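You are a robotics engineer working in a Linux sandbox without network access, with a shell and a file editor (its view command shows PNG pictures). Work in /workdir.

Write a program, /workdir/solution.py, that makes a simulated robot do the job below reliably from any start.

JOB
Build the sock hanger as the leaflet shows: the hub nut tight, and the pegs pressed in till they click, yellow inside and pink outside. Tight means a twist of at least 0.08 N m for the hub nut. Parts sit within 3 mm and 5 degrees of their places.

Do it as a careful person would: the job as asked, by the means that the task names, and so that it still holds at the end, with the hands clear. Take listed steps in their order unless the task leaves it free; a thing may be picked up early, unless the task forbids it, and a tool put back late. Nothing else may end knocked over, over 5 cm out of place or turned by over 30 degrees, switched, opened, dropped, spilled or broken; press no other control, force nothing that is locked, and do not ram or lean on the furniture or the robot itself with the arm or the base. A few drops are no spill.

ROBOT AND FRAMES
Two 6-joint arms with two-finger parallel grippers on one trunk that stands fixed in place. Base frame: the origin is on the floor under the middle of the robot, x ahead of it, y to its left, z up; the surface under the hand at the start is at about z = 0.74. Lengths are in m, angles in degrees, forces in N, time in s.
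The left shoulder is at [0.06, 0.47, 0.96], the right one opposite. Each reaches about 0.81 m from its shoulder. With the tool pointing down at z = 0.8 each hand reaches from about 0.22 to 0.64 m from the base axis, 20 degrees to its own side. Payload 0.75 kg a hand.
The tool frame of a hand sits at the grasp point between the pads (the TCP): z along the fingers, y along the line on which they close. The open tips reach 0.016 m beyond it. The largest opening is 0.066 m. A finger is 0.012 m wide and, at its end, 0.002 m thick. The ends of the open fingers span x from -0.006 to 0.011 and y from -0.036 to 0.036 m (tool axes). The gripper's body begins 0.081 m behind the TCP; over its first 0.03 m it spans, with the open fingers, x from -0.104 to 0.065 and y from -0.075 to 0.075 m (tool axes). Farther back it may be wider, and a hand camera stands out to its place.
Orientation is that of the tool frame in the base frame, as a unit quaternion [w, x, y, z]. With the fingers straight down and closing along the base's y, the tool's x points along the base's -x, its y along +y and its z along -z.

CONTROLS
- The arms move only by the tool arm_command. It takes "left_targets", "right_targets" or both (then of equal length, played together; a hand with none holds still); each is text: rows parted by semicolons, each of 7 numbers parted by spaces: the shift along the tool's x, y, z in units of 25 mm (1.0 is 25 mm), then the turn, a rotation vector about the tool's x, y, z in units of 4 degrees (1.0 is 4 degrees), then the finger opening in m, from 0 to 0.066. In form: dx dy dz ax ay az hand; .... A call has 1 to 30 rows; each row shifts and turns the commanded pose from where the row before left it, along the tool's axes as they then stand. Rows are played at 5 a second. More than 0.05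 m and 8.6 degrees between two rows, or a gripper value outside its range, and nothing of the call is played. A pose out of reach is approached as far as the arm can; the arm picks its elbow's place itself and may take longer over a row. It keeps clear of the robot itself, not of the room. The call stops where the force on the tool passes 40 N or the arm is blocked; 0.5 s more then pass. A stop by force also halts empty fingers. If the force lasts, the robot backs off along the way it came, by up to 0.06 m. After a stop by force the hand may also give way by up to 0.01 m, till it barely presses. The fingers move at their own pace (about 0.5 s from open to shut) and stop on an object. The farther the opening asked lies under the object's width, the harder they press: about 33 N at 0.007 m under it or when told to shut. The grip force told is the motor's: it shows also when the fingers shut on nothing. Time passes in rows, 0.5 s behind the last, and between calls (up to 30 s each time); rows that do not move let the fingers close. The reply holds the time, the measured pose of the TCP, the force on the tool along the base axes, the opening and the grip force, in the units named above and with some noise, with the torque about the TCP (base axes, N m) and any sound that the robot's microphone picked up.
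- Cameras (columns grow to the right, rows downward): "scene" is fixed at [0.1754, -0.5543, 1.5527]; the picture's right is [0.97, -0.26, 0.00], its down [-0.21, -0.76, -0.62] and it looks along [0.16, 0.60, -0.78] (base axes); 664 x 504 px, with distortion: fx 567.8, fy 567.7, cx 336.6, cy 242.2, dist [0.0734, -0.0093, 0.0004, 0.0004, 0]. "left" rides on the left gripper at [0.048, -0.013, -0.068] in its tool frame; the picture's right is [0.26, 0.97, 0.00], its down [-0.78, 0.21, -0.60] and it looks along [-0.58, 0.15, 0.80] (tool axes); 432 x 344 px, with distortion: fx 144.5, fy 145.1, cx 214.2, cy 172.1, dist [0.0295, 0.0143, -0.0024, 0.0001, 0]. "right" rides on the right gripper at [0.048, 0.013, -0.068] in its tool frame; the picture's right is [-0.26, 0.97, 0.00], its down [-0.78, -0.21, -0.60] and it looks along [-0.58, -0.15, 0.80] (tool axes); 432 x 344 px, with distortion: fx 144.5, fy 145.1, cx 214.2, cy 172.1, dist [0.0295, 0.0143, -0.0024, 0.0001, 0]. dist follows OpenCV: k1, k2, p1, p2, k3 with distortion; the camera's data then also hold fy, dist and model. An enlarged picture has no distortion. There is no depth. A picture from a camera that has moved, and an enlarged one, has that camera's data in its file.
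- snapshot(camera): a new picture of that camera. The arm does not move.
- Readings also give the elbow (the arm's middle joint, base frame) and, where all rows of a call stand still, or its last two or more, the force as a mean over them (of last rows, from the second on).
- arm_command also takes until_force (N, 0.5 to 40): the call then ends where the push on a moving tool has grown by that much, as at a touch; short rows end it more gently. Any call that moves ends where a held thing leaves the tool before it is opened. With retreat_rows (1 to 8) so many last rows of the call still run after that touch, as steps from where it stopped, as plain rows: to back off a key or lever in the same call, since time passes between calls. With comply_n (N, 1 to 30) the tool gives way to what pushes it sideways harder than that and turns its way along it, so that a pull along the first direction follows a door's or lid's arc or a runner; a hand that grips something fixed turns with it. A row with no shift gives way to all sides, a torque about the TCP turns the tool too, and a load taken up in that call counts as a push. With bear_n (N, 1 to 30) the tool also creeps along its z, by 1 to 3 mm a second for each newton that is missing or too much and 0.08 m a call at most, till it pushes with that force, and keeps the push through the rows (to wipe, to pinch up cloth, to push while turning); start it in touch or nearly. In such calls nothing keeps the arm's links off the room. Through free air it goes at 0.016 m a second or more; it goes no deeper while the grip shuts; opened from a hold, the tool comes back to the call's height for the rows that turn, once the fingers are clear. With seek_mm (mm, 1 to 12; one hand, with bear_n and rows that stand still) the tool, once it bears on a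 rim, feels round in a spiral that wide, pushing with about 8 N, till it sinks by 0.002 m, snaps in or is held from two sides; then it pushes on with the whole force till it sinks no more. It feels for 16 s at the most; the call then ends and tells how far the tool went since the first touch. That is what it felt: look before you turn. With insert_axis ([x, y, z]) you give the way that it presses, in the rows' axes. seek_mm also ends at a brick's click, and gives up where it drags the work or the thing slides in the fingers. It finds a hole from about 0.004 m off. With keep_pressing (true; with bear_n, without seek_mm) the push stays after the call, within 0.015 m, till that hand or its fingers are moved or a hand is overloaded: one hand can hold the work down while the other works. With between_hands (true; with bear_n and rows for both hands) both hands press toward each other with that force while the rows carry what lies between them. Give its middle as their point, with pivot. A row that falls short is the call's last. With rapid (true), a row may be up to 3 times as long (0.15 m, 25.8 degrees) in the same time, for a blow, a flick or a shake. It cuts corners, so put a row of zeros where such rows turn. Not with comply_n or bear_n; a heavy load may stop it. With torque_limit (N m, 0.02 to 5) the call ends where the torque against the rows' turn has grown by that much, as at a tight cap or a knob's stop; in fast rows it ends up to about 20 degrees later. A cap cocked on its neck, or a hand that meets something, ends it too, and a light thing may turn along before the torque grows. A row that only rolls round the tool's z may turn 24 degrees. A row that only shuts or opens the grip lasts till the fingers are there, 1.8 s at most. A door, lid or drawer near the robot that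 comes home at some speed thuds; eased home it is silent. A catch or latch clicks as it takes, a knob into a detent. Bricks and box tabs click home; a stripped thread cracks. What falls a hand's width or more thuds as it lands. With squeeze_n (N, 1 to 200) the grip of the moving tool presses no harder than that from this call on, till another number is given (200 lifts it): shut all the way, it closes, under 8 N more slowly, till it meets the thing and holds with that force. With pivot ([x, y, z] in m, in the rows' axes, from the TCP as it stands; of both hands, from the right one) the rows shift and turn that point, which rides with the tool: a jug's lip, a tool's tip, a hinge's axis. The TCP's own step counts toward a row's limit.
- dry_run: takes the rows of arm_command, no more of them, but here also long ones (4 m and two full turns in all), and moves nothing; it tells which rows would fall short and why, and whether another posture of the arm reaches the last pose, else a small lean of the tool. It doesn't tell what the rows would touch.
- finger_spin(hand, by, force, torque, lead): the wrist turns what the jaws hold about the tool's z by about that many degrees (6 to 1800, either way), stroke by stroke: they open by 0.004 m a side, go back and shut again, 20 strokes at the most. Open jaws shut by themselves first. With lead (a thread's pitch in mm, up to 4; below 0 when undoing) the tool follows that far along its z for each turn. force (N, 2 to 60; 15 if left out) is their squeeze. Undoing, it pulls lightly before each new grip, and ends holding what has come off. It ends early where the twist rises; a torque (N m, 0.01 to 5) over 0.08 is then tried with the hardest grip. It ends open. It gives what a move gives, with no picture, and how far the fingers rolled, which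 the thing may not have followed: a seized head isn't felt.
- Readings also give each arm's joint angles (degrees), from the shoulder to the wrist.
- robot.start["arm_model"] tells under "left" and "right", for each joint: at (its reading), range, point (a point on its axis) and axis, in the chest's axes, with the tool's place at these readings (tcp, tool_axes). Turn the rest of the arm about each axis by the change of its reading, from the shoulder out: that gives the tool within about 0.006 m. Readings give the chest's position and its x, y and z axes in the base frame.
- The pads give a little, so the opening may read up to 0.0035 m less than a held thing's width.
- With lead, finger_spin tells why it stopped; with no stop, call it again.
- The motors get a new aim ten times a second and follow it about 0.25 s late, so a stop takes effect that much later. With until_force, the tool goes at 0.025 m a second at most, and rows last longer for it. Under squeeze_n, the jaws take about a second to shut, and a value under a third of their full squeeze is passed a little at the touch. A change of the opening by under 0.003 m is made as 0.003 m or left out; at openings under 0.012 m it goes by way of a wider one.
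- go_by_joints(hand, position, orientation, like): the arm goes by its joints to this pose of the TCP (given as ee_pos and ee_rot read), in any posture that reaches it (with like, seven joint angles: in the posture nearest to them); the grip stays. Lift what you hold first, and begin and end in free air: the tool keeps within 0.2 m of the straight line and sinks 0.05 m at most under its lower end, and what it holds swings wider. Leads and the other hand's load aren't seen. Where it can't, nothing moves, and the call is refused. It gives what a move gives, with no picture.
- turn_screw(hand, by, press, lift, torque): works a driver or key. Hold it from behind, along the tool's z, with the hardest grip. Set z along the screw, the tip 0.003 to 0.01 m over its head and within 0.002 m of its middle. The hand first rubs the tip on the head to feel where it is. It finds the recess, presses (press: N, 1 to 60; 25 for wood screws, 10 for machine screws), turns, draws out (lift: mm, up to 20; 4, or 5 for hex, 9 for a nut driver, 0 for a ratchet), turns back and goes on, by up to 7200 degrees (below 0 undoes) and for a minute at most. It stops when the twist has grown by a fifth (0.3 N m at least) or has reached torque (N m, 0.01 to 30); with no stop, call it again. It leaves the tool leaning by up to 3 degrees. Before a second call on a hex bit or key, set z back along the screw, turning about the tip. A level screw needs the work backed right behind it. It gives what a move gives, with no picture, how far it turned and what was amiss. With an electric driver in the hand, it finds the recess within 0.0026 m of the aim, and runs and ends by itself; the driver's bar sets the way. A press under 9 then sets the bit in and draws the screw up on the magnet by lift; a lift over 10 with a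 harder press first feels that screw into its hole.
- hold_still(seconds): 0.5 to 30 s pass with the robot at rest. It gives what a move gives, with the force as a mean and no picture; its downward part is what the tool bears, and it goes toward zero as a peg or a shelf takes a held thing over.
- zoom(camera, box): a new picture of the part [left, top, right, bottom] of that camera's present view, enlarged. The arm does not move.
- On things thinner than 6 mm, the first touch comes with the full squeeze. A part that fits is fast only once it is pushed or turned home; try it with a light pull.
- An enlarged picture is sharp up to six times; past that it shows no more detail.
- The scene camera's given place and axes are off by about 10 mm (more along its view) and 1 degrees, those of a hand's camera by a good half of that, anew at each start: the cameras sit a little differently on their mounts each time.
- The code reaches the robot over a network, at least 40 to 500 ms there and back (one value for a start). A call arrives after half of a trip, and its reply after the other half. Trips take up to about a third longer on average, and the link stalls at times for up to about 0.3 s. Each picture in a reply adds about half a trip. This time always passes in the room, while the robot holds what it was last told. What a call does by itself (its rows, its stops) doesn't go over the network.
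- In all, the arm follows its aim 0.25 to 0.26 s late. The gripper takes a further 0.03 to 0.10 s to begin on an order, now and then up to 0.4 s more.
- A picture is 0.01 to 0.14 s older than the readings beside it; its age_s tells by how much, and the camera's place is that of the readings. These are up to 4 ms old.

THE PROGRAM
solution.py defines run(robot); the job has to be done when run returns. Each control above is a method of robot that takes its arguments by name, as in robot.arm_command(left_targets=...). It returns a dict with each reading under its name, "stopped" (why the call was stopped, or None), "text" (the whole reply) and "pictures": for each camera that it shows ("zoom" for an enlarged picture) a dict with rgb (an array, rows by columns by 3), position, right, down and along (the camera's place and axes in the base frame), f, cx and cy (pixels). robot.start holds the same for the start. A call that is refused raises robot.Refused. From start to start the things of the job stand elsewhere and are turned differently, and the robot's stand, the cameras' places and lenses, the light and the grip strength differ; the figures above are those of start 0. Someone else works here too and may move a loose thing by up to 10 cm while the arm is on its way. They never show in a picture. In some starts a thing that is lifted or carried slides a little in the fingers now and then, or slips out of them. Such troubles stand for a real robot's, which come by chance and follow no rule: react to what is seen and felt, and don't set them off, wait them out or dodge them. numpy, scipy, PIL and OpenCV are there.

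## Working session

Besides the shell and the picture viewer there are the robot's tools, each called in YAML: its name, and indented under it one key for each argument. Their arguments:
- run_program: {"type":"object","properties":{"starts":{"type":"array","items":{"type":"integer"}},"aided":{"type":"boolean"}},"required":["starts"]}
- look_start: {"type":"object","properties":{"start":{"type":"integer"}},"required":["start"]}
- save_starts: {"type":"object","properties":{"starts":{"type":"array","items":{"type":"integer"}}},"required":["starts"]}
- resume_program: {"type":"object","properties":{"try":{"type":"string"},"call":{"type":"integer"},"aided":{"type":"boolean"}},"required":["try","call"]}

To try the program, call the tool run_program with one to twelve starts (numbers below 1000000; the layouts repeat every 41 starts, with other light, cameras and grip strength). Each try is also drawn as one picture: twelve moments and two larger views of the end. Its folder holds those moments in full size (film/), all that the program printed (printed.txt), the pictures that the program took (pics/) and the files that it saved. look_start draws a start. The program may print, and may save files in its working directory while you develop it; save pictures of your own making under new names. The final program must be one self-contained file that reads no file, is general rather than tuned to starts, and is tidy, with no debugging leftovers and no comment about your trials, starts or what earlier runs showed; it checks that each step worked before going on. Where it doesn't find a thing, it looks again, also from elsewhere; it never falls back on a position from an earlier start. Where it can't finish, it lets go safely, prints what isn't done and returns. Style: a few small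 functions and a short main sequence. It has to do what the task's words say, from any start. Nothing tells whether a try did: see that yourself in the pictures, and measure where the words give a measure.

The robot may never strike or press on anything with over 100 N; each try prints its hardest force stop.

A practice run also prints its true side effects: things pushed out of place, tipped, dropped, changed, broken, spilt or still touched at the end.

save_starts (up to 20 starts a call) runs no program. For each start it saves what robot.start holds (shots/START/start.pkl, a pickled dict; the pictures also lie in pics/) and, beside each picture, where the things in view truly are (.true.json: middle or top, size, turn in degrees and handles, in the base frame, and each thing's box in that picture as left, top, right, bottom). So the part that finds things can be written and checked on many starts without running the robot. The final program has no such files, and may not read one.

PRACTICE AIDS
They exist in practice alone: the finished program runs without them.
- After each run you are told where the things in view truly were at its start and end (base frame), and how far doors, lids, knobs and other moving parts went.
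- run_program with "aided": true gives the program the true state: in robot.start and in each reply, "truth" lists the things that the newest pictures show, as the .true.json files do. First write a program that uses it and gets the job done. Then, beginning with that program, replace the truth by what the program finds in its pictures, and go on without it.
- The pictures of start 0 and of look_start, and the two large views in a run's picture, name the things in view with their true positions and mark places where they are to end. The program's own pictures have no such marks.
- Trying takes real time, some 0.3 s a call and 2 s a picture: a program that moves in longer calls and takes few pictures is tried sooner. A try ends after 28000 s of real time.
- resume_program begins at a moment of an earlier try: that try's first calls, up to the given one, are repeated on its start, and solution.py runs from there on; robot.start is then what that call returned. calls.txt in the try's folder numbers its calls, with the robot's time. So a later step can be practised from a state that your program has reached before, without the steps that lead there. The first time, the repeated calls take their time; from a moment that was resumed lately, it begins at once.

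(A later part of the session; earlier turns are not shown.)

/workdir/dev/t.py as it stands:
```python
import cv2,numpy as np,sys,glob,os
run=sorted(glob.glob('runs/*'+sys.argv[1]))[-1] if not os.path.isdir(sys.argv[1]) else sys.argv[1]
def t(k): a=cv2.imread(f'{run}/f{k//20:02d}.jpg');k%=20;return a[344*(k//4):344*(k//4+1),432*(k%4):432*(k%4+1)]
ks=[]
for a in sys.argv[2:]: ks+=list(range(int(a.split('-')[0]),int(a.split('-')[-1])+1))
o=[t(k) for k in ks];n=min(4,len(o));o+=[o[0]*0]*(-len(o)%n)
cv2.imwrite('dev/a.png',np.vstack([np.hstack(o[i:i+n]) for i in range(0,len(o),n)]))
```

resume_program:
  try: "runs/016_start16"
  call: 267
  aided: true

```text
start 16: the program ran to its end; ended at 619 s after 13 calls; force stops 0; side effects: hanger cap is still touched; picture: runs/017_start16/film.png
truly, at the start (base frame, m): hanger hub middle [0.494, 0.154, 0.755], turned -13.0 degrees; hanger arm middle [0.23, 0.358, 0.748], turned -106.0 degrees; hanger arm middle [0.309, 0.311, 0.748], turned -85.0 degrees; hanger arm middle [0.432, 0.396, 0.748], turned 10.0 degrees; hanger arm middle [0.513, 0.315, 0.748], turned -26.0 degrees; hanger arm middle [0.6, 0.45, 0.748], turned -16.0 degrees; hanger arm middle [0.321, 0.147, 0.748], turned -113.0 degrees; yellow hanger peg middle [0.4, -0.175, 0.783], turned 28.0 degrees; pink hanger peg middle [0.443, -0.256, 0.783], turned 28.0 degrees; yellow hanger peg middle [0.312, -0.222, 0.783], turned 28.0 degrees; pink hanger peg middle [0.355, -0.303, 0.783], turned 28.0 degrees; yellow hanger peg middle [0.333, -0.263, 0.783], turned 28.0 degrees; pink hanger peg middle [0.334, -0.158, 0.783], turned 28.0 degrees; yellow hanger peg middle [0.378, -0.239, 0.783], turned 28.0 degrees; pink hanger peg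 middle [0.399, -0.28, 0.783], turned 28.0 degrees; yellow hanger peg middle [0.29, -0.181, 0.783], turned 28.0 degrees
truly, at the end (base frame, m): hanger hub middle [0.429, 0.222, 0.755], turned -13.0 degrees; hanger arm middle [0.499, 0.159, 0.748], turned -11.0 degrees; hanger arm middle [0.451, 0.099, 0.748], turned -63.0 degrees; hanger arm middle [0.367, 0.109, 0.748], turned -124.0 degrees; hanger arm middle [0.339, 0.201, 0.748], turned 159.0 degrees; hanger arm middle [0.482, 0.227, 0.748], turned 35.0 degrees; hanger arm middle [0.407, 0.257, 0.748], turned 93.0 degrees; yellow hanger peg middle [0.4, -0.175, 0.783], turned 28.0 degrees; pink hanger peg middle [0.443, -0.256, 0.783], turned 28.0 degrees; yellow hanger peg middle [0.312, -0.222, 0.783], turned 28.0 degrees; pink hanger peg middle [0.355, -0.303, 0.783], turned 28.0 degrees; yellow hanger peg middle [0.333, -0.263, 0.783], turned 28.0 degrees; pink hanger peg middle [0.334, -0.158, 0.783], turned 28.0 degrees; yellow hanger peg middle [0.378, -0.239, 0.783], turned 28.0 degrees; pink hanger peg middle [0.399, -0.28, 0.783], turned 28.0 degrees; yellow hanger peg middle [0.29, -0.181, 0.783], turned 28.0 degrees
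9.23  -2.96] 0.29 0.29 held [-2.26  0.65 -6.17] hub [425.53 172.95 739.6    1.92   2.35  77.19]
[([0.428, 0.222, 0.755], -13.0), ([0.499, 0.159, 0.748], -11.0), ([0.451, 0.099, 0.748], -63.0), ([0.367, 0.109, 0.748], -124.0), ([0.339, 0.201, 0.748], 159.0), ([0.482, 0.227, 0.748], 35.0), ([0.406, 0.257, 0.748], 93.0)]
['fingers rolled: 0.0', 'strokes: 0', 'stopped: the jaws are shut, and hold nothing']
spin 606.9 at [441.8  168.9  769.34] yaw -4.1 [1.64 2.83] F [-1.8  2.3 -0.1] M [ 0.03  0.   -0.01] gap 0.0 5.4
  rel [  8.96 -17.59  26.52  31.7   -1.76] 0.34 0.29 held [-5.51  2.95 -3.44] hub [416.54 166.73 740.4    4.4    0.29  83.4 ]
[([0.428, 0.222, 0.755], -13.0), ([0.499, 0.159, 0.748], -11.0), ([0.451, 0.099, 0.748], -63.0), ([0.367, 0.109, 0.748], -124.0), ([0.339, 0.201, 0.748], 159.0), ([0.482, 0.227, 0.748], 35.0), ([0.406, 0.257, 0.748], 93.0)]
['fingers rolled: 0.0', 'strokes: 0', 'stopped: the jaws are shut, and hold nothing']
spin 610.8 at [441.8  168.8  769.24] yaw -4.1 [1.64 2.83] F [-0.9  1.7  0.8] M [0.   0.02 0.02] gap 0.0 5.4
  rel [ 4.47 -8.99 28.47 36.68 -2.08] 0.42 0.27 held [-7.29  2.24 -0.52] hub [421.   167.57 742.53   4.76   8.3   81.84]
[([0.428, 0.222, 0.755], -13.0), ([0.499, 0.159, 0.748], -11.0), ([0.451, 0.099, 0.748], -63.0), ([0.367, 0.109, 0.748], -124.0), ([0.339, 0.201, 0.748], 159.0), ([0.482, 0.227, 0.748], 35.0), ([0.406, 0.257, 0.748], 93.0)]
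['fingers rolled: 0.0', 'strokes: 0', 'stopped: the jaws are shut, and hold nothing']
spin 614.6 at [441.9  168.8  769.14] yaw -4.1 [1.64 2.83] F [-1.7  1.7  1.4] M [-0.02 -0.03 -0.02] gap 0.0 4.7
  rel [  4.38 -10.48  31.5   35.66  -1.29] 0.56 0.31 held [-7.16  2.27 -0.25] hub [418.79 168.91 740.09   6.59   7.99  80.39]
[([0.429, 0.222, 0.755], -13.0), ([0.499, 0.159, 0.748], -11.0), ([0.451, 0.099, 0.748], -63.0), ([0.367, 0.109, 0.748], -124.0), ([0.339, 0.201, 0.748], 159.0), ([0.482, 0.227, 0.748], 35.0), ([0.407, 0.257, 0.748], 93.0)]
['fingers rolled: 0.0', 'strokes: 0', 'stopped: the jaws are shut, and hold nothing']
spin 618.4 at [442.   168.7  769.14] yaw -4.1 [1.64 2.83] F [-1.6  0.9  1.9] M [ 0.01 -0.03  0.02] gap 0.0 5.3
  rel [  4.53 -12.88  33.34  39.13   1.39] 0.52 0.28 held [-7.25  2.14 -0.16] hub [418.28 170.58 737.46   5.81   2.99  79.42]
[([0.429, 0.222, 0.755], -13.0), ([0.499, 0.159, 0.748], -11.0), ([0.451, 0.099, 0.748], -63.0), ([0.367, 0.109, 0.748], -124.0), ([0.339, 0.201, 0.748], 159.0), ([0.482, 0.227, 0.748], 35.0), ([0.407, 0.257, 0.748], 93.0)]
```

```bash
cd /workdir; head -8 runs/017_start16/printed.txt | cut -c1-400; python dev/t.py runs/017_start16 0-3
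```

```text
   >> ['the left tool went since the first touch: [-0.0034, -0.0027, -0.0008]']
seek 526.4 at [437.26 170.84 778.4 ] yaw 140.9 [0.26 1.61] F [2.6 0.2 9.7] M [ 0.01 -0.05 -0.06] gap 0.0297 28.5
  rel [-1.48  2.48 29.7  -2.47  0.64] 0.73 0.49 held [ 0.47  0.6  -8.59] hub [438.32 171.29 740.07   0.39   1.55  77.07]
['fingers rolled: 152.0', 'strokes: 4', 'stopped: the grip shut on nothing']
spin 602.9 at [441.7  169.   769.44] yaw -4.1 [1.64 2.83] F [-1.5  1.9  1.4] M [ 0.01  0.02 -0.01] gap 0.0 5.4
  rel [ -0.11 -12.81  24.45  19.23  -2.96] 0.29 0.29 held [-2.26  0.65 -6.17] hub [425.53 172.95 739.6    1.92   2.35  77.19]
[([0.428, 0.222, 0.755], -13.0), ([0.499, 0.159, 0.748], -11.0), ([0.451, 0.099, 0.748], -63.0), ([0.367, 0.109, 0.748], -124.0), ([0.339, 0.201, 0.748], 159.0), ([0.482, 0.227, 0.748], 35.0), ([0.406, 0.257, 0.748], 93.0)]
['fingers rolled: 0.0', 'strokes: 0', 'stopped: the jaws are shut, and hold nothing']
```

View /workdir/dev/a.png

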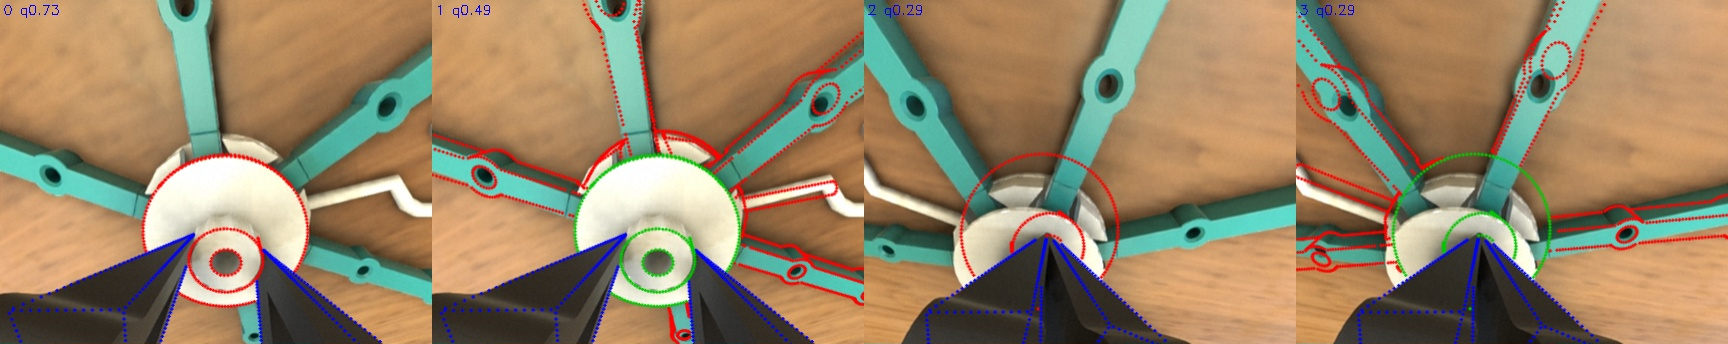

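```bash
cd /workdir; ls; ls dev runs; cat dev/vis.py
```

```text
dev
pics
runs
shots
solution.py
start0
dev:
Varm.pkl
Vhub.pkl
Vpeg.pkl
a.png
arm1.pkl
arm2.pkl
arm3.pkl
b.png
c1.py
col.py
e1.py
e2.py
e3.py
e4.py
e5.py
e6.py
e7.py
e8.py
e9.py
hub1.pkl
hub2.pkl
hub3.pkl
j1.py
k1.py
k2.py
k20.pkl
k20.png
k21.pkl
k21.png
k3.py
k4.pkl
k4.png
k4.py
lay.py
lib0.py
m0.png
m1.png
m12.png
m18.png
m6.png
maps.py
mont.py
rob.py
sk.py
t.py
trk.py
v.py
view.py
vis.py

runs:
002_start1
004_start16
005_start16
006_start16
007_start16
008_start20
008_start21
008_start4
009_start20
010_start16
010_start20
011_start20
011_start4
012_start20
013_start0
014_start16
015_start16
016_start16
017_start16
import numpy as np, cv2, pickle
from scipy.spatial import ConvexHull
from scipy.spatial.transform import Rotation as Rot
np.set_printoptions(precision=2,suppress=True,linewidth=200)
inv=np.linalg.inv; norm=np.linalg.norm
def rot(v): return cv2.Rodrigues(np.radians(np.array(v,float)))[0]
def turn_of(R): return np.degrees(Rot.from_matrix(R[:3,:3]).as_rotvec())
def pose(x=0,y=0,z=0,yaw=0,R=None):
    T=np.eye(4);T[:3,:3]=rot([0,0,yaw]) if R is None else R;T[:3,3]=x,y,z;return T
def app(T,P): return np.asarray(P)@T[:3,:3].T+T[:3,3]
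def ring(r,z,x=0,y=0,n=24):
    a=np.arange(n)*2*np.pi/n
    return np.c_[x+r*np.cos(a),y+r*np.sin(a),np.full(n,z)]
def cyl(r,z0,z1,x=0,y=0,n=24): return np.vstack([ring(r,z0,x,y,n),ring(r,z1,x,y,n)])
def prism(poly,z0,z1): return np.array([(x,y,z) for x,y in poly for z in(z0,z1)])
def box(x0,x1,w,z0,z1): return prism([(x0,w),(x0,-w),(x1,w),(x1,-w)],z0,z1)
class Shape:
    def __init__(s,colour,solids,loops=(),step=1.5):
        s.colour=colour;s.loops=loops;s.solids=[np.array(V,float) for V in solids];s.planes=[];E=[];up=np.array([0,0,1.])
        for k,V in enumerate(s.solids):
            H=ConvexHull(V);s.planes.append(np.unique(H.equations.round(5),axis=0))
            for i,(tri,nb) in enumerate(zip(H.simplices,H.neighbors)):
                for j in range(3):
                    n1,n2=H.equations[i,:3],H.equations[nb[j],:3]
                    if nb[j]>i and n1@n2<.9999: E.append((*V[np.delete(tri,j)],n1,n2,k))
        E+=[(a,b,up,up,-1) for L in loops for a,b in zip(L,np.roll(L,1,0))]
        rows=[]
        for a,b,n1,n2,k in E:
            l=norm(b-a);n=max(1,int(round(l/step)))
            rows+=[[*(a+t*(b-a)),*((b-a)/l),*n1,*n2,k] for t in(np.arange(n)+.5)/n]
        D=np.array(rows)
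        for k,pl in enumerate(s.planes):
            D=D[~(((D[:,:3]@pl[:,:3].T+pl[:,3]).max(1)<.05)&(D[:,12]!=k)&(D[:,12]>=0))]
        s.P,s.T,s.n1,s.n2=np.split(D[:,:12],4,1)
        s.crease=((s.n1*s.n2).sum(1)<.8)|(D[:,12]<0)
    def hides(s,P,eye,margin=-.15):
        d=eye-P;hit=np.zeros(len(P),bool)
        for pl in s.planes:
            h=P@pl[:,:3].T+pl[:,3]-margin;r=d@pl[:,:3].T;t=-h/np.where(np.abs(r)<1e-9,1e-9,r)
            hit|=np.where(r<0,t,0).max(1).clip(0)<np.where(r>=0,t,1).min(1).clip(None,1)
        return hit
    def visible(s,T,others=()):
        eye=inv(T)[:3,3];v=eye-s.P;f1=(v*s.n1).sum(1)>0;f2=(v*s.n2).sum(1)>0
        i=np.flatnonzero((s.crease&(f1|f2))|(f1!=f2));i=i[~s.hides(s.P[i],eye)]
        for m,To in others: i=i[~m.hides(app(inv(To)@T,s.P[i]),inv(To)[:3,3],.7)]
        return i
WEDGE=[(42.85,0),(40.35,12.65),(31.2,3.25),(31.2,-3.25),(40.35,-12.65)]
HUB=Shape('white',[cyl(43,0,3,n=48),cyl(7.9,3,15.8),cyl(5.9,15.8,29.3),[(x,y,z+3) for y,z,_ in ring(3.3,0,n=12) for x in(43,90)]]
  +[prism(WEDGE,3,15.6)@rot([0,0,60*k]).T for k in range(6)]+[cyl(3.5,3,13.9,28)@rot([0,0,30+60*k]).T for k in range(6)])
ARM=Shape('teal',[cyl(8.4,3.7,15.5),cyl(8.7,0,15.5,55),cyl(8.7,0,15.5,110),box(0,19.5,5.85,3.7,15.5),box(18.5,110,5.85,0,15.5)],[ring(3.8,15.5),ring(4.7,15.5,55),ring(4.7,15.5,110)])
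PROFILE=[(4.8,8.9),(32.5,6.1),(48.5,6.5),(62.4,3.5)]
PEG={c:Shape(c,[cyl(9,0,4.8)]+[[(sx*x,sy*6,z) for z,x in PROFILE[k:k+2] for sx in(1,-1) for sy in(1,-1)] for k in range(3)]) for c in('yellow','pink')}
NUT=Shape('white',[cyl(36,0,4,n=48),cyl(14.5,4,19.2)],[ring(6,19.2)])
def joined(colour,parts): return Shape(colour,[app(T,V) for m,T in parts for V in m.solids],[app(T,V) for m,T in parts for V in m.loops])
SEATS=[pose(yaw=30+60*k)@pose(28) for k in range(6)]
def fingers(g,L=30):
    return Shape('dark',[[(x,s*(g/2+y),d) for d in(0.01,L) for x,y in((5.1+.275*d,.128*d),(5.1+.192*d,.433*d),(-5.1-.345*d,.09*d),(-5.1-.345*d,.433*d))] for s in(1,-1)])
class Pic:
    def __init__(s,p,wood=None):
        s.rgb=p['rgb'];s.f=p['f'];s.c=np.array([p['cx'],p['cy']])
        s.T=pose(*(1000*np.array(p['position'])),R=Rot.from_matrix(np.c_[p['right'],p['down'],p['along']]).as_matrix())
        s.im=cv2.GaussianBlur(s.rgb.astype(np.float32),(0,0),.7)
        L=np.log(cv2.GaussianBlur(s.im,(0,0),.8)+8);a=L[...,1]-L[...,0];b=L[...,2]-L[...,1];v=s.im.max(2)
        if wood is None:
            k=(a>-.55)&(a<-.17)&(b>-.55)&(b<-.17)&(v>90);wood=np.median(a[k]),np.median(b[k])
        s.wood=wood;a=a-wood[0];b=b-wood[1]
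        teal=a>.47;dark=(v<100)&~teal&(a+b>.2)&(a>.05)
        s.mask=dict(teal=teal,dark=dark,white=(a+b>.3)&(a>.12)&~teal&~dark,pink=(b-a>.3)&(a<.08),yellow=(b<-.25)&~teal);s.mask['both']=teal|s.mask['white']
    def pix(s,X): return s.c+s.f*X[...,:2]/np.maximum(X[...,2:],1)
def outline(pic,shape,T,k=1):
    H,W=pic.rgb.shape[:2];out=np.zeros((H//k,W//k),np.uint8)
    for V in shape.solids:
        u=((pic.pix(app(T,V))+.5)/k-.5).clip(-2000,2000)
        cv2.fillConvexPoly(out,cv2.convexHull((u*8).astype(np.int32)),1,shift=3)
    return out
def search(pic,shape,guesses,reach,hidden=None,k=3):
    m=pic.mask[shape.colour]*2.-1
    if shape.colour!='dark': m[pic.mask['dark']]=0
    if hidden is not None: m[hidden]=0
    H,W=m.shape;m=cv2.resize(m[:H//k*k,:W//k*k].astype(np.float32),(W//k,H//k),interpolation=cv2.INTER_AREA);out=[]
    for T in guesses:
        mid=app(T,shape.P.mean(0));sc=pic.f/mid[2]/k;r=int(reach*sc)+1;T=T.copy()
        for r in(r,max(2,r//3)):
            mid=app(T,shape.P.mean(0))
            o=outline(pic,shape,T,k).astype(np.float32);t=o-cv2.GaussianBlur(o,(0,0),3*sc)*(1-o)*2
            c=cv2.matchTemplate(np.pad(m,r),t,cv2.TM_CCORR)/(np.sqrt((t*t).sum())+1)
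            _,best,_,(u,v)=cv2.minMaxLoc(c);ray=mid/mid[2]+np.array([u-r,v-r,0])*k/pic.f;n=T[:3,2]
            T[:3,3]+=ray*(mid@n)/(ray@n)-mid
        out.append((best,T))
    return sorted(out,key=lambda e:-e[0])
def edges(pic,X,Tn,reach):
    u=pic.pix(X);t=pic.pix(X+Tn*.1)-u;t/=norm(t,axis=1)[:,None]+1e-12;n=np.c_[-t[:,1],t[:,0]]
    o=np.arange(-np.ceil(reach)-2,np.ceil(reach)+2.1,.5);prof=0
    for w in(-1,0,1):
        g=(u[:,None]+w*t[:,None]+o[None,:,None]*n[:,None]).astype(np.float32)
        prof=prof+cv2.remap(pic.im,g[...,0],g[...,1],cv2.INTER_LINEAR,borderMode=cv2.BORDER_REPLICATE)/3
    G=norm(prof[:,2:]-prof[:,:-2],axis=2);o=o[2:-2]
    a,c,b=G[:,:-2],G[:,1:-1],G[:,2:];peak=(c>a)&(c>=b)&(c>4)
    sc=np.where(peak,np.sqrt(np.minimum(c,60))*np.exp(-.75*(o/reach)**2),0);j=sc.argmax(1);r=np.arange(len(u))
    a,c,b=a[r,j],c[r,j],b[r,j];off=o[j]+.25*(a-b)/np.minimum(a-2*c+b,-1e-6)
    H,W=pic.im.shape[:2];ins=(u>2).all(1)&(u[:,0]<W-3)&(u[:,1]<H-3)&(X[:,2]>10)
    return u,n,np.where(sc[r,j]>0,off,0),np.where(ins&(sc[r,j]>0),np.minimum(c,30)/30,0),ins
def six(T): return np.r_[T[:3,3],turn_of(T)]
def track(pic,m,T,others=(),reaches=(10,7,5,3,2,2),stiff=0,ref=None):
    ref=T if ref is None else ref;stiff=np.zeros(6)+stiff
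    for reach in reaches:
        i=m.visible(T,others);P=m.P[i];u,n,off,w0,ins=edges(pic,app(T,P),m.T[i]@T[:3,:3].T,reach);tgt=((u*n).sum(1)+off)
        for it in range(4):
            X=app(T,P);r=tgt-(pic.pix(X)*n).sum(1);w=w0/(1+(r/(reach*.25))**2)**(2 if it else 1)
            g=pic.f/X[:,2:]*np.c_[n,-(n*X[:,:2]).sum(1)/X[:,2]]@T[:3,:3];J=np.c_[g,np.radians(np.cross(P,g))]
            d=np.linalg.solve(J.T@(J*w[:,None])+np.diag(stiff+np.repeat([1,.3],3)*reach/2),J.T@(w*r)+stiff*six(inv(T)@ref))
            T=T@pose(*d[:3],R=rot(d[3:]))
    return T,float(((np.abs(r)<1)&(w0>0)).sum()/max(1,ins.sum()))
def draw(pic,items,s=2):
    im=cv2.resize(pic.rgb,None,fx=s,fy=s,interpolation=cv2.INTER_CUBIC)
    for k,(m,T) in enumerate(items):
        X=app(T,m.P[m.visible(T,items[:k]+items[k+1:])])
        for u in pic.pix(X[X[:,2]>10]): cv2.circle(im,tuple(int(round(a*16)) for a in (u.clip(-2e3,2e3)+.5)*s-.5),16,[(255,0,0),(0,0,255),(0,200,0)][k%3],-1,cv2.LINE_AA,4)
    return im
def tool(r,h):
    q=r[h+'_ee_rot'];return pose(*(1000*np.array(r[h+'_ee_pos'])),R=Rot.from_quat([*q[1:],q[0]]).as_matrix())
```

```bash
cd /workdir; cat dev/rob.py dev/sk.py; echo ------; cat dev/e7.py; echo ------; cat dev/e8.py; echo -----; cat dev/e9.py; echo ----; cat dev/t.py
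```

```text
TIP=pose(3.6,0,16,R=rot([180,0,0]))
TABLE=740
def wrap(a,span=360): return (a+span/2)%span-span/2
def heading(v): return np.degrees(np.arctan2(v[1],v[0]))
def split(T):
    axis=np.cross([0,0,1],T[:3,2]);lean=axis/max(norm(axis),1e-9)*np.degrees(np.arctan2(norm(axis),T[2,2]))
    return heading(rot(-lean)@T[:3,0]),lean
def lifted(T,dz): return pose(z=dz)@T
def level(T): return pose(*T[:3,3],split(T)[0])
FILM=[]
def film(pic,items,tag):
    im=draw(pic,items,1);im=cv2.resize(im,(432,344));cv2.putText(im,'%d %s'%(len(FILM),tag),(3,14),0,.45,(0,0,255),1);FILM.append(im)
def savefilm():
    for k in range(0,len(FILM),20):
        o=FILM[k:k+20];o+=[o[0]*0]*(-len(o)%4);cv2.imwrite('f%02d.jpg'%(k//20),np.vstack([np.hstack(o[i:i+4]) for i in range(0,len(o),4)])[:,:,::-1])
class Hand:
    now=None
    def __init__(s,robot,side):
        s.robot=robot;s.side=side;s.gap=66;s.error=np.eye(3);s.wood=None;s.held=None;Hand.now=robot.start
        s.shoulder=np.array([60,470 if side=='left' else -470,960.])
        sg=1 if side=='left' else -1
        R=Rot.from_matrix(np.array([[.26*sg,.97,0],[-.78,.21*sg,-.6],[-.58,.15*sg,.8]]).T).as_matrix()
        s.eye=inv(TIP)@pose(48,-13*sg,-68,R=R);s.f=144.5;s.c=np.array([214.2,172.1])
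    def __getitem__(s,k): return Hand.now[s.side+'_'+k]
    def bearing(s,T): return heading(T[:3,3]-s.shoulder)
    def skew(s,T):
        Z=rot([0,0,s.bearing(T)]);return Z@s.error@Z.T
    def at(s):
        T=tool(Hand.now,s.side);T[:3,:3]=s.skew(T)@T[:3,:3];return T@TIP
    def as_read(s,H):
        T=H@inv(TIP);T[:3,:3]=s.skew(T).T@T[:3,:3];return T
    def path(s,A,B,step):
        (y0,l0),(y1,l1)=split(A),split(B);b0,b1=s.bearing(A),s.bearing(B)
        dy=np.clip(wrap(y1-b1-180),-172,172)+b1-wrap(y0-b0-180)-b0
        n=int(np.ceil(max(1,norm((B-A)[:3,3])/step,(abs(dy)+norm(l1-l0))/8)))
        return [pose(*(A+t*(B-A))[:3,3],R=rot(l0+t*(l1-l0))@rot([0,0,y0+t*dy])) for t in np.arange(1,n+1)/n]
    def move(s,*goals,step=35,**kw):
        poses=[s.at()]
        for g in goals: poses+=s.path(poses[-1],g,step)
        poses=[s.as_read(H) for H in poses];rows=[six(inv(a)@b) for a,b in zip(poses,poses[1:])]
        return s.play(rows,**kw)
    def play(s,rows,**kw):
        for i in range(0,len(rows),30):
            text=';'.join(' '.join('%.4f'%v for v in(*(r[:3]/25),*(r[3:]/4),s.gap/1000)) for r in rows[i:i+30])
            Hand.now=s.robot.arm_command(**{s.side+'_targets':text},**kw)
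            extra=[l for l in Hand.now['text'].split('\n') if not l.startswith(('left_','right_','clock','chest','left joints','right joints','truth','stops so'))]
            if extra: print('   >>',extra)
            if Hand.now['stopped']: return False
        return True
    def grip(s,gap,**kw):
        s.gap=gap;s.play([np.zeros(6)]*2,**kw);return s['finger_gap']*1000
    def land(s,goal,tol=.7,tries=6,rise=16):
        side=pose(*(rot([0,0,s.bearing(goal)])@[3,7,rise+2]))
        for i in range(tries):
            aim=goal.copy()
            if i>1: aim[:3,3]+=.35*miss
            s.move(side@aim,lifted(aim,rise),aim,step=4);miss=(s.at()-goal)[:3,3]
            if norm(miss*[1,1,.5])<tol: break
        print('   land',i+1,miss)
    def look(s,points):
        X=app(inv(s.at()@s.eye),points);u=s.c+s.f*X[:,:2]/X[:,2:].clip(10);size=np.array([432,344])
        lo,hi=u.min(0).clip(0,size),u.max(0).clip(0,size);half=size*np.clip(((hi-lo)/size).max(),.17,1)/2
        mid=((lo+hi)/2).clip(half,size-half);r=s.robot.zoom(camera=s.side,box=[int(round(v)) for v in(*(mid-half),*(mid+half))])
        s.truth=r.get('truth');pic=Pic(r['pictures']['zoom'],s.wood);s.wood=pic.wood;return pic
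    def blockers(s):
        return [(fingers(round(s['finger_gap']*1000),60),inv(s.eye))]+([(s.held[0],inv(s.eye)@s.held[1])] if s.held else [])
    def calibrate(s):
        gap=s.grip(62);sh=fingers(gap);pic=s.look(app(s.at(),box(-20,20,50,-10,20)))
        s.eye=inv(s.at()@inv(TIP))@pose(R=s.skew(s.at())@pic.T[:3,:3]);s.eye[:3,3]=inv(tool(Hand.now,s.side))[:3]@pic.T[:,3];s.eye=inv(TIP)@s.eye
        G=[]
        for k in(.88,.94,1,1.06,1.12):
            T=inv(s.eye);T[:3,3]*=k;G.append(T)
        pic.im=np.minimum(pic.im.max(2,keepdims=True).repeat(3,2),135).clip(75)*2
        T,q=max((track(pic,sh,T,stiff=[0,0,0,300,300,300]) for _,T in search(pic,sh,G,22)[:3]),key=lambda e:e[1])
        print('fingers',six(s.eye@T),q);s.eye=inv(T);film(pic,[(sh,T)],'fingers')
    def fit(s,pic,shape,guess,reach=15,yaws=(-8,0,8),scales=(.92,1,1.08),others=(),stiff=0,ref=None):
        eye=s.at()@s.eye;G=[];oth=[(m,inv(eye)@T) for m,T in others]+[b for b in s.blockers() if b[0] is not shape]
        for k in scales:
            for y in yaws:
                T=inv(eye)@guess@pose(yaw=y);T[:3,3]*=k;G.append(T)
        hid=sum(outline(pic,m,T) for m,T in oth)>0
        if reach: G=[T for _,T in search(pic,shape,G,reach,hid)[:3]]
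        T,q=max((track(pic,shape,T,oth,(14,10,8,6,5,3,2,2),stiff,None if ref is None else inv(eye)@ref) for T in G),key=lambda e:e[1])
        film(pic,[(shape,T)]+oth,'q%.2f'%q)
        return eye@T,q
    def see(s,shape,guess,margin=20,**kw):
        pic=s.look(app(guess,shape.P[::20])[:,None].repeat(8,1).reshape(-1,3)+np.tile(box(-margin,margin,margin,-3,3),(len(shape.P[::20]),1)))
        return s.fit(pic,shape,guess,**kw)
    def upright(s,T):
        H=s.at();Z=rot([0,0,s.bearing(H)]);s.error=Z.T@rot(-split(T)[1])@Z@s.error
        return s.at()@inv(H)@T
    def state(s,tag=''):
        print(tag,Hand.now['clock'],'at',s.at()[:3,3],'yaw %.1f'%split(s.at())[0],split(s.at())[1][:2],'F',np.array(s['contact_force']),'M',np.array(s['ft_torque']),'gap',s['finger_gap'],s['finger_force'])
def truth(robot,cams=('scene',)):
    out={}
    for c in cams:
        for t in robot.snapshot(camera=c)['truth']:
            T=pose(*(1000*np.array(t['centre'][:2])),TABLE,t['yaw'])
            if 'hub' in t['name']: k,T='hub',T@pose(yaw=90)@pose(-47.5)
            elif 'arm' in t['name']: k,T='arm',T@pose(-55)
            else: k,T=t['name'].split()[0],lifted(T,17.6)
            if not any(norm((T-U)[:2,3])<5 for U in out.get(k,[])): out.setdefault(k,[]).append(T)
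    return out
DONE=[]
def flat(T): return level(T) if norm(split(T)[1])<3 else T
def fine(h,pic,shape,guess,**kw): return h.fit(pic,shape,guess,**{**dict(reach=0,yaws=[0],scales=[1]),**kw})
def pick(h,shape,guess,grip,opening,width,stiff=(0,0,0,20,3,0),others=()):
    h.gap=opening;h.move(pose(*h.at()[:2,3],max(h.at()[2,3],850),R=h.at()[:3,:3]),pose(*(guess@grip)[:2,3],850,R=(guess@grip)[:3,:3]),lifted(guess@grip,45))
    T,q=h.see(shape,guess,reach=22,stiff=stiff,others=others);print(' seen',six(inv(guess)@T),'%.2f'%q)
    if q<.6: return False
    T=flat(T);h.land(lifted(T@grip,22),tries=1);T2,q=h.see(shape,T,margin=10,reach=8,yaws=[0],scales=[1],stiff=stiff,others=others);print(' seen',six(inv(T)@T2),'%.2f'%q)
    if q<.6: return False
    T=flat(T2);h.land(lifted(T@grip,22),tol=1.5,tries=3);h.move(T@grip,step=6);print(' at',six(inv(T@grip)@h.at()))
    g=h.grip(0);h.state(' gripped');h.held=shape,inv(h.at())@T;h.move(lifted(h.at(),55),step=8);h.state(' lifted')
    T,q=h.see(shape,h.at()@h.held[1],margin=8,reach=6,yaws=[0],scales=[1],stiff=[0,0,0,30,0,0] if shape is ARM else 0,ref=h.at()@inv(grip));h.held=shape,inv(h.at())@T;print(' in hand',six(grip@h.held[1]),'%.2f'%q)
    return abs(g-width)<4
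def both(h,hub,seat,reach=0):
    pic=h.look(app(hub@seat,box(-60,110,45,0,15)))
    T,q=fine(h,pic,ARM,h.at()@h.held[1],stiff=[0,0,0,30,0,0],ref=h.at()@pose(yaw=180));h.held=ARM,inv(h.at())@T
    hub,q2=fine(h,pic,HUB,hub,reach=reach,others=[(ARM,hub@S) for S in DONE]);e=six(inv(hub@seat)@T);print('  rel',e,'%.2f %.2f'%(q,q2),'held',six(pose(yaw=180)@h.held[1]))
    return hub,e
def seat_arm(h,hub,k):
    seat=pose(yaw=30+60*k)@pose(28)
    h.move(lifted(hub@seat@inv(h.held[1]),55),lifted(hub@seat@inv(h.held[1]),30))
    hub,e=both(h,hub,seat,12);hub=h.upright(hub)
    h.land(lifted(hub@seat,20)@inv(h.held[1]),tries=1);hub,e=both(h,hub,seat)
    for i in range(8):
        h.land(lifted(hub@seat,14)@inv(h.held[1]));hub,e=both(h,hub,seat)
        if norm(e[:2])>1: continue
        h.move(lifted(h.at(),7-e[2]),step=3.5);h.state(' down');hub,e=both(h,hub,seat)
        if e[2]<10.3: break
    h.move(lifted(h.at(),-e[2]-1.5),step=2.5);h.state(' down');hub,e=both(h,hub,seat)
    h.grip(26);h.held=None;h.move(lifted(h.at(),55),step=8)
    pic=h.look(app(hub@seat,box(-70,120,45,0,15)))
    T,q=fine(h,pic,ARM,hub@seat,reach=5,stiff=[0,0,0,30,0,0]);hub,q2=fine(h,pic,HUB,hub,reach=5,others=[(ARM,T)]+[(ARM,hub@S) for S in DONE]);DONE.append(inv(hub)@T);print('FINAL',six(inv(hub@seat)@T),q,q2)
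    W=[t for t in h.truth if 'hub' in t['name'] or ('arm' in t['name'] and norm(np.array(t['centre'][:2])*1000-hub[:2,3])<100)];print([(t['centre'],t['yaw']) for t in W])
    return hub
------
def run(robot):
    try: main(robot)
    finally: savefilm()
def main(robot):
    L=Hand(robot,'left');R=Hand(robot,'right')
    R.move(pose(300,-450,1000,180));L.move(pose(330,300,950,180));L.calibrate();L.grip(66)
    for row in ('0 0 1 0 0 0 .03','5 -4 8.4 0 0 0 .03','-12 0 0 0 0 0 .03'):
        r=robot.dry_run(left_targets=row);print({k:v for k,v in r.items() if not k.startswith(('left','right','chest'))})
    W=truth(robot,('scene','left'));hub=W['hub'][0]
    L.move(pose(*hub[:2,3],800,L.bearing(hub)+180)@pose(-20))
    T,q=L.see(HUB,hub,reach=25);hub=L.upright(T);print('hub',six(hub),q,turn_of(L.error))
    grip=pose(0,0,19,L.bearing(hub)+180-split(hub)[0]);pick(L,HUB,hub,grip,26,12,stiff=0)
    site=pose(440,185,hub[2,3],split(hub)[0]);L.move(lifted(site,40)@inv(L.held[1]),lifted(site,-4)@inv(L.held[1]),step=10);L.state('put');L.grip(30);L.held=None;L.move(lifted(L.at(),55))
    hub,q=L.see(HUB,site);print('hub',six(hub),q);L.move(lifted(L.at(),60))
    site=hub
    for k in (0,1,2,3,4,5):
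        for t in range(3):
            L.move(pose(380,300,950,180));W=truth(robot,('scene','left'))
            arms=sorted([T for T in W['arm'] if abs(norm(app(T,[55,0,0])[:2]-hub[:2,3])-83)>10],key=lambda T:norm(T[:2,3]-hub[:2,3]))
            if pick(L,ARM,arms[0],pose(38,0,3,180),30,12): break
        hub=seat_arm(L,hub,k)
------
def run(robot):
    try: main(robot)
    finally: savefilm()
def main(robot):
    L=Hand(robot,'left');L.move(pose(400,350,950,170));L.calibrate();L.grip(66)
    hub=truth(robot,('scene','left'))['hub'][0]
    DONE.extend(SEATS[k] for k in(0,1,2,4,5))
    L.move(pose(*hub[:2,3],810,L.bearing(hub)+180)@pose(-20))
    T,q=L.see(HUB,hub,reach=15,others=[(ARM,hub@S) for S in SEATS]);hub=L.upright(T);print('hub',six(hub),q,turn_of(L.error))
    pick(L,ARM,hub@SEATS[3]@pose(1,0,12,R=rot([0,6,0])),pose(38,0,3,180),30,12)
    hub=seat_arm(L,hub,3)
    L.move(lifted(L.at(),40))
    nut=pose(310,0,TABLE,L.bearing(pose(310))+180)
    pick(L,NUT,nut,pose(0,0,9),46,29,stiff=[0,0,0,2,2,100])
    FRAME=joined('both',[(HUB,np.eye(4))]+[(ARM,S) for S in DONE])
    yaw=pose(yaw=L.bearing(hub)+180-split(hub)[0])
    def look(reach=0):
        pic=L.look(app(hub,box(-75,75,75,0,15)))
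        T,q=fine(L,pic,NUT,L.at()@L.held[1],stiff=[0,0,0,0,0,100]);L.held=NUT,inv(L.at())@T
        H,q2=fine(L,pic,FRAME,hub,reach=reach);e=six(inv(H@yaw)@T);print('  rel',e,'%.2f %.2f'%(q,q2),'held',six(L.held[1]),'hub',six(H));return H,e
    L.move(lifted(L.at(),40),lifted(hub@yaw,70)@inv(L.held[1]),lifted(hub@yaw,55)@inv(L.held[1]));hub,e=look(10)
    for i in range(5):
        L.land(lifted(hub@yaw,35)@inv(L.held[1]));hub,e=look()
        if norm(e[:2])<.9:break
    for i in range(3):
        L.move(lifted(L.at(),-4),step=2);L.state('down');hub,e=look()
    pickle.dump((L.eye,L.error,L.wood,L.held[1],hub,DONE),open('state.pkl','wb'))
-----
def run(robot):
    try: main(robot)
    finally: savefilm()
def main(robot):
    L=Hand(robot,'left');L.gap=0
    L.eye,L.error,L.wood,held,hub,D=pickle.load(open('/workdir/runs/016_start16/state.pkl','rb'));L.held=NUT,held;DONE.extend(D)
    Hand.now=robot.hold_still(seconds=.5)
    FRAME=joined('both',[(HUB,np.eye(4))]+[(ARM,S) for S in DONE])
    def look(reach=0):
        pic=L.look(app(hub,box(-75,75,75,0,15)))
        T,q=fine(L,pic,NUT,L.at()@L.held[1],stiff=[0,0,0,0,0,100]);L.held=NUT,inv(L.at())@T
        H,q2=fine(L,pic,FRAME,hub,reach=reach,yaws=(-10,0,10) if reach else [0]);e=np.r_[(inv(H)@T)[:3,3],split(inv(H)@T)[1][:2]];print('  rel',e,'%.2f %.2f'%(q,q2),'held',L.held[1][:3,3],'hub',six(H));return H,e
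    L.play([np.zeros(6)]*2,bear_n=8,seek_mm=4);L.state('seek');hub,e=look(6)
    for i in range(5):
        Hand.now=robot.finger_spin(hand='left',by=360,lead=2,force=15);print([l for l in Hand.now['text'].split('\n') if not l.startswith(('left_','right_','clock','chest'))]);L.state('spin');hub,e=look(6)
        print([(t['centre'],t['yaw']) for t in L.truth if 'peg' not in t['name']])
----
import cv2,numpy as np,sys,glob,os
run=sorted(glob.glob('runs/*'+sys.argv[1]))[-1] if not os.path.isdir(sys.argv[1]) else sys.argv[1]
def t(k): a=cv2.imread(f'{run}/f{k//20:02d}.jpg');k%=20;return a[344*(k//4):344*(k//4+1),432*(k%4):432*(k%4+1)]
ks=[]
for a in sys.argv[2:]: ks+=list(range(int(a.split('-')[0]),int(a.split('-')[-1])+1))
o=[t(k) for k in ks];n=min(4,len(o));o+=[o[0]*0]*(-len(o)%n)
cv2.imwrite('dev/a.png',np.vstack([np.hstack(o[i:i+n]) for i in range(0,len(o),n)]))
```

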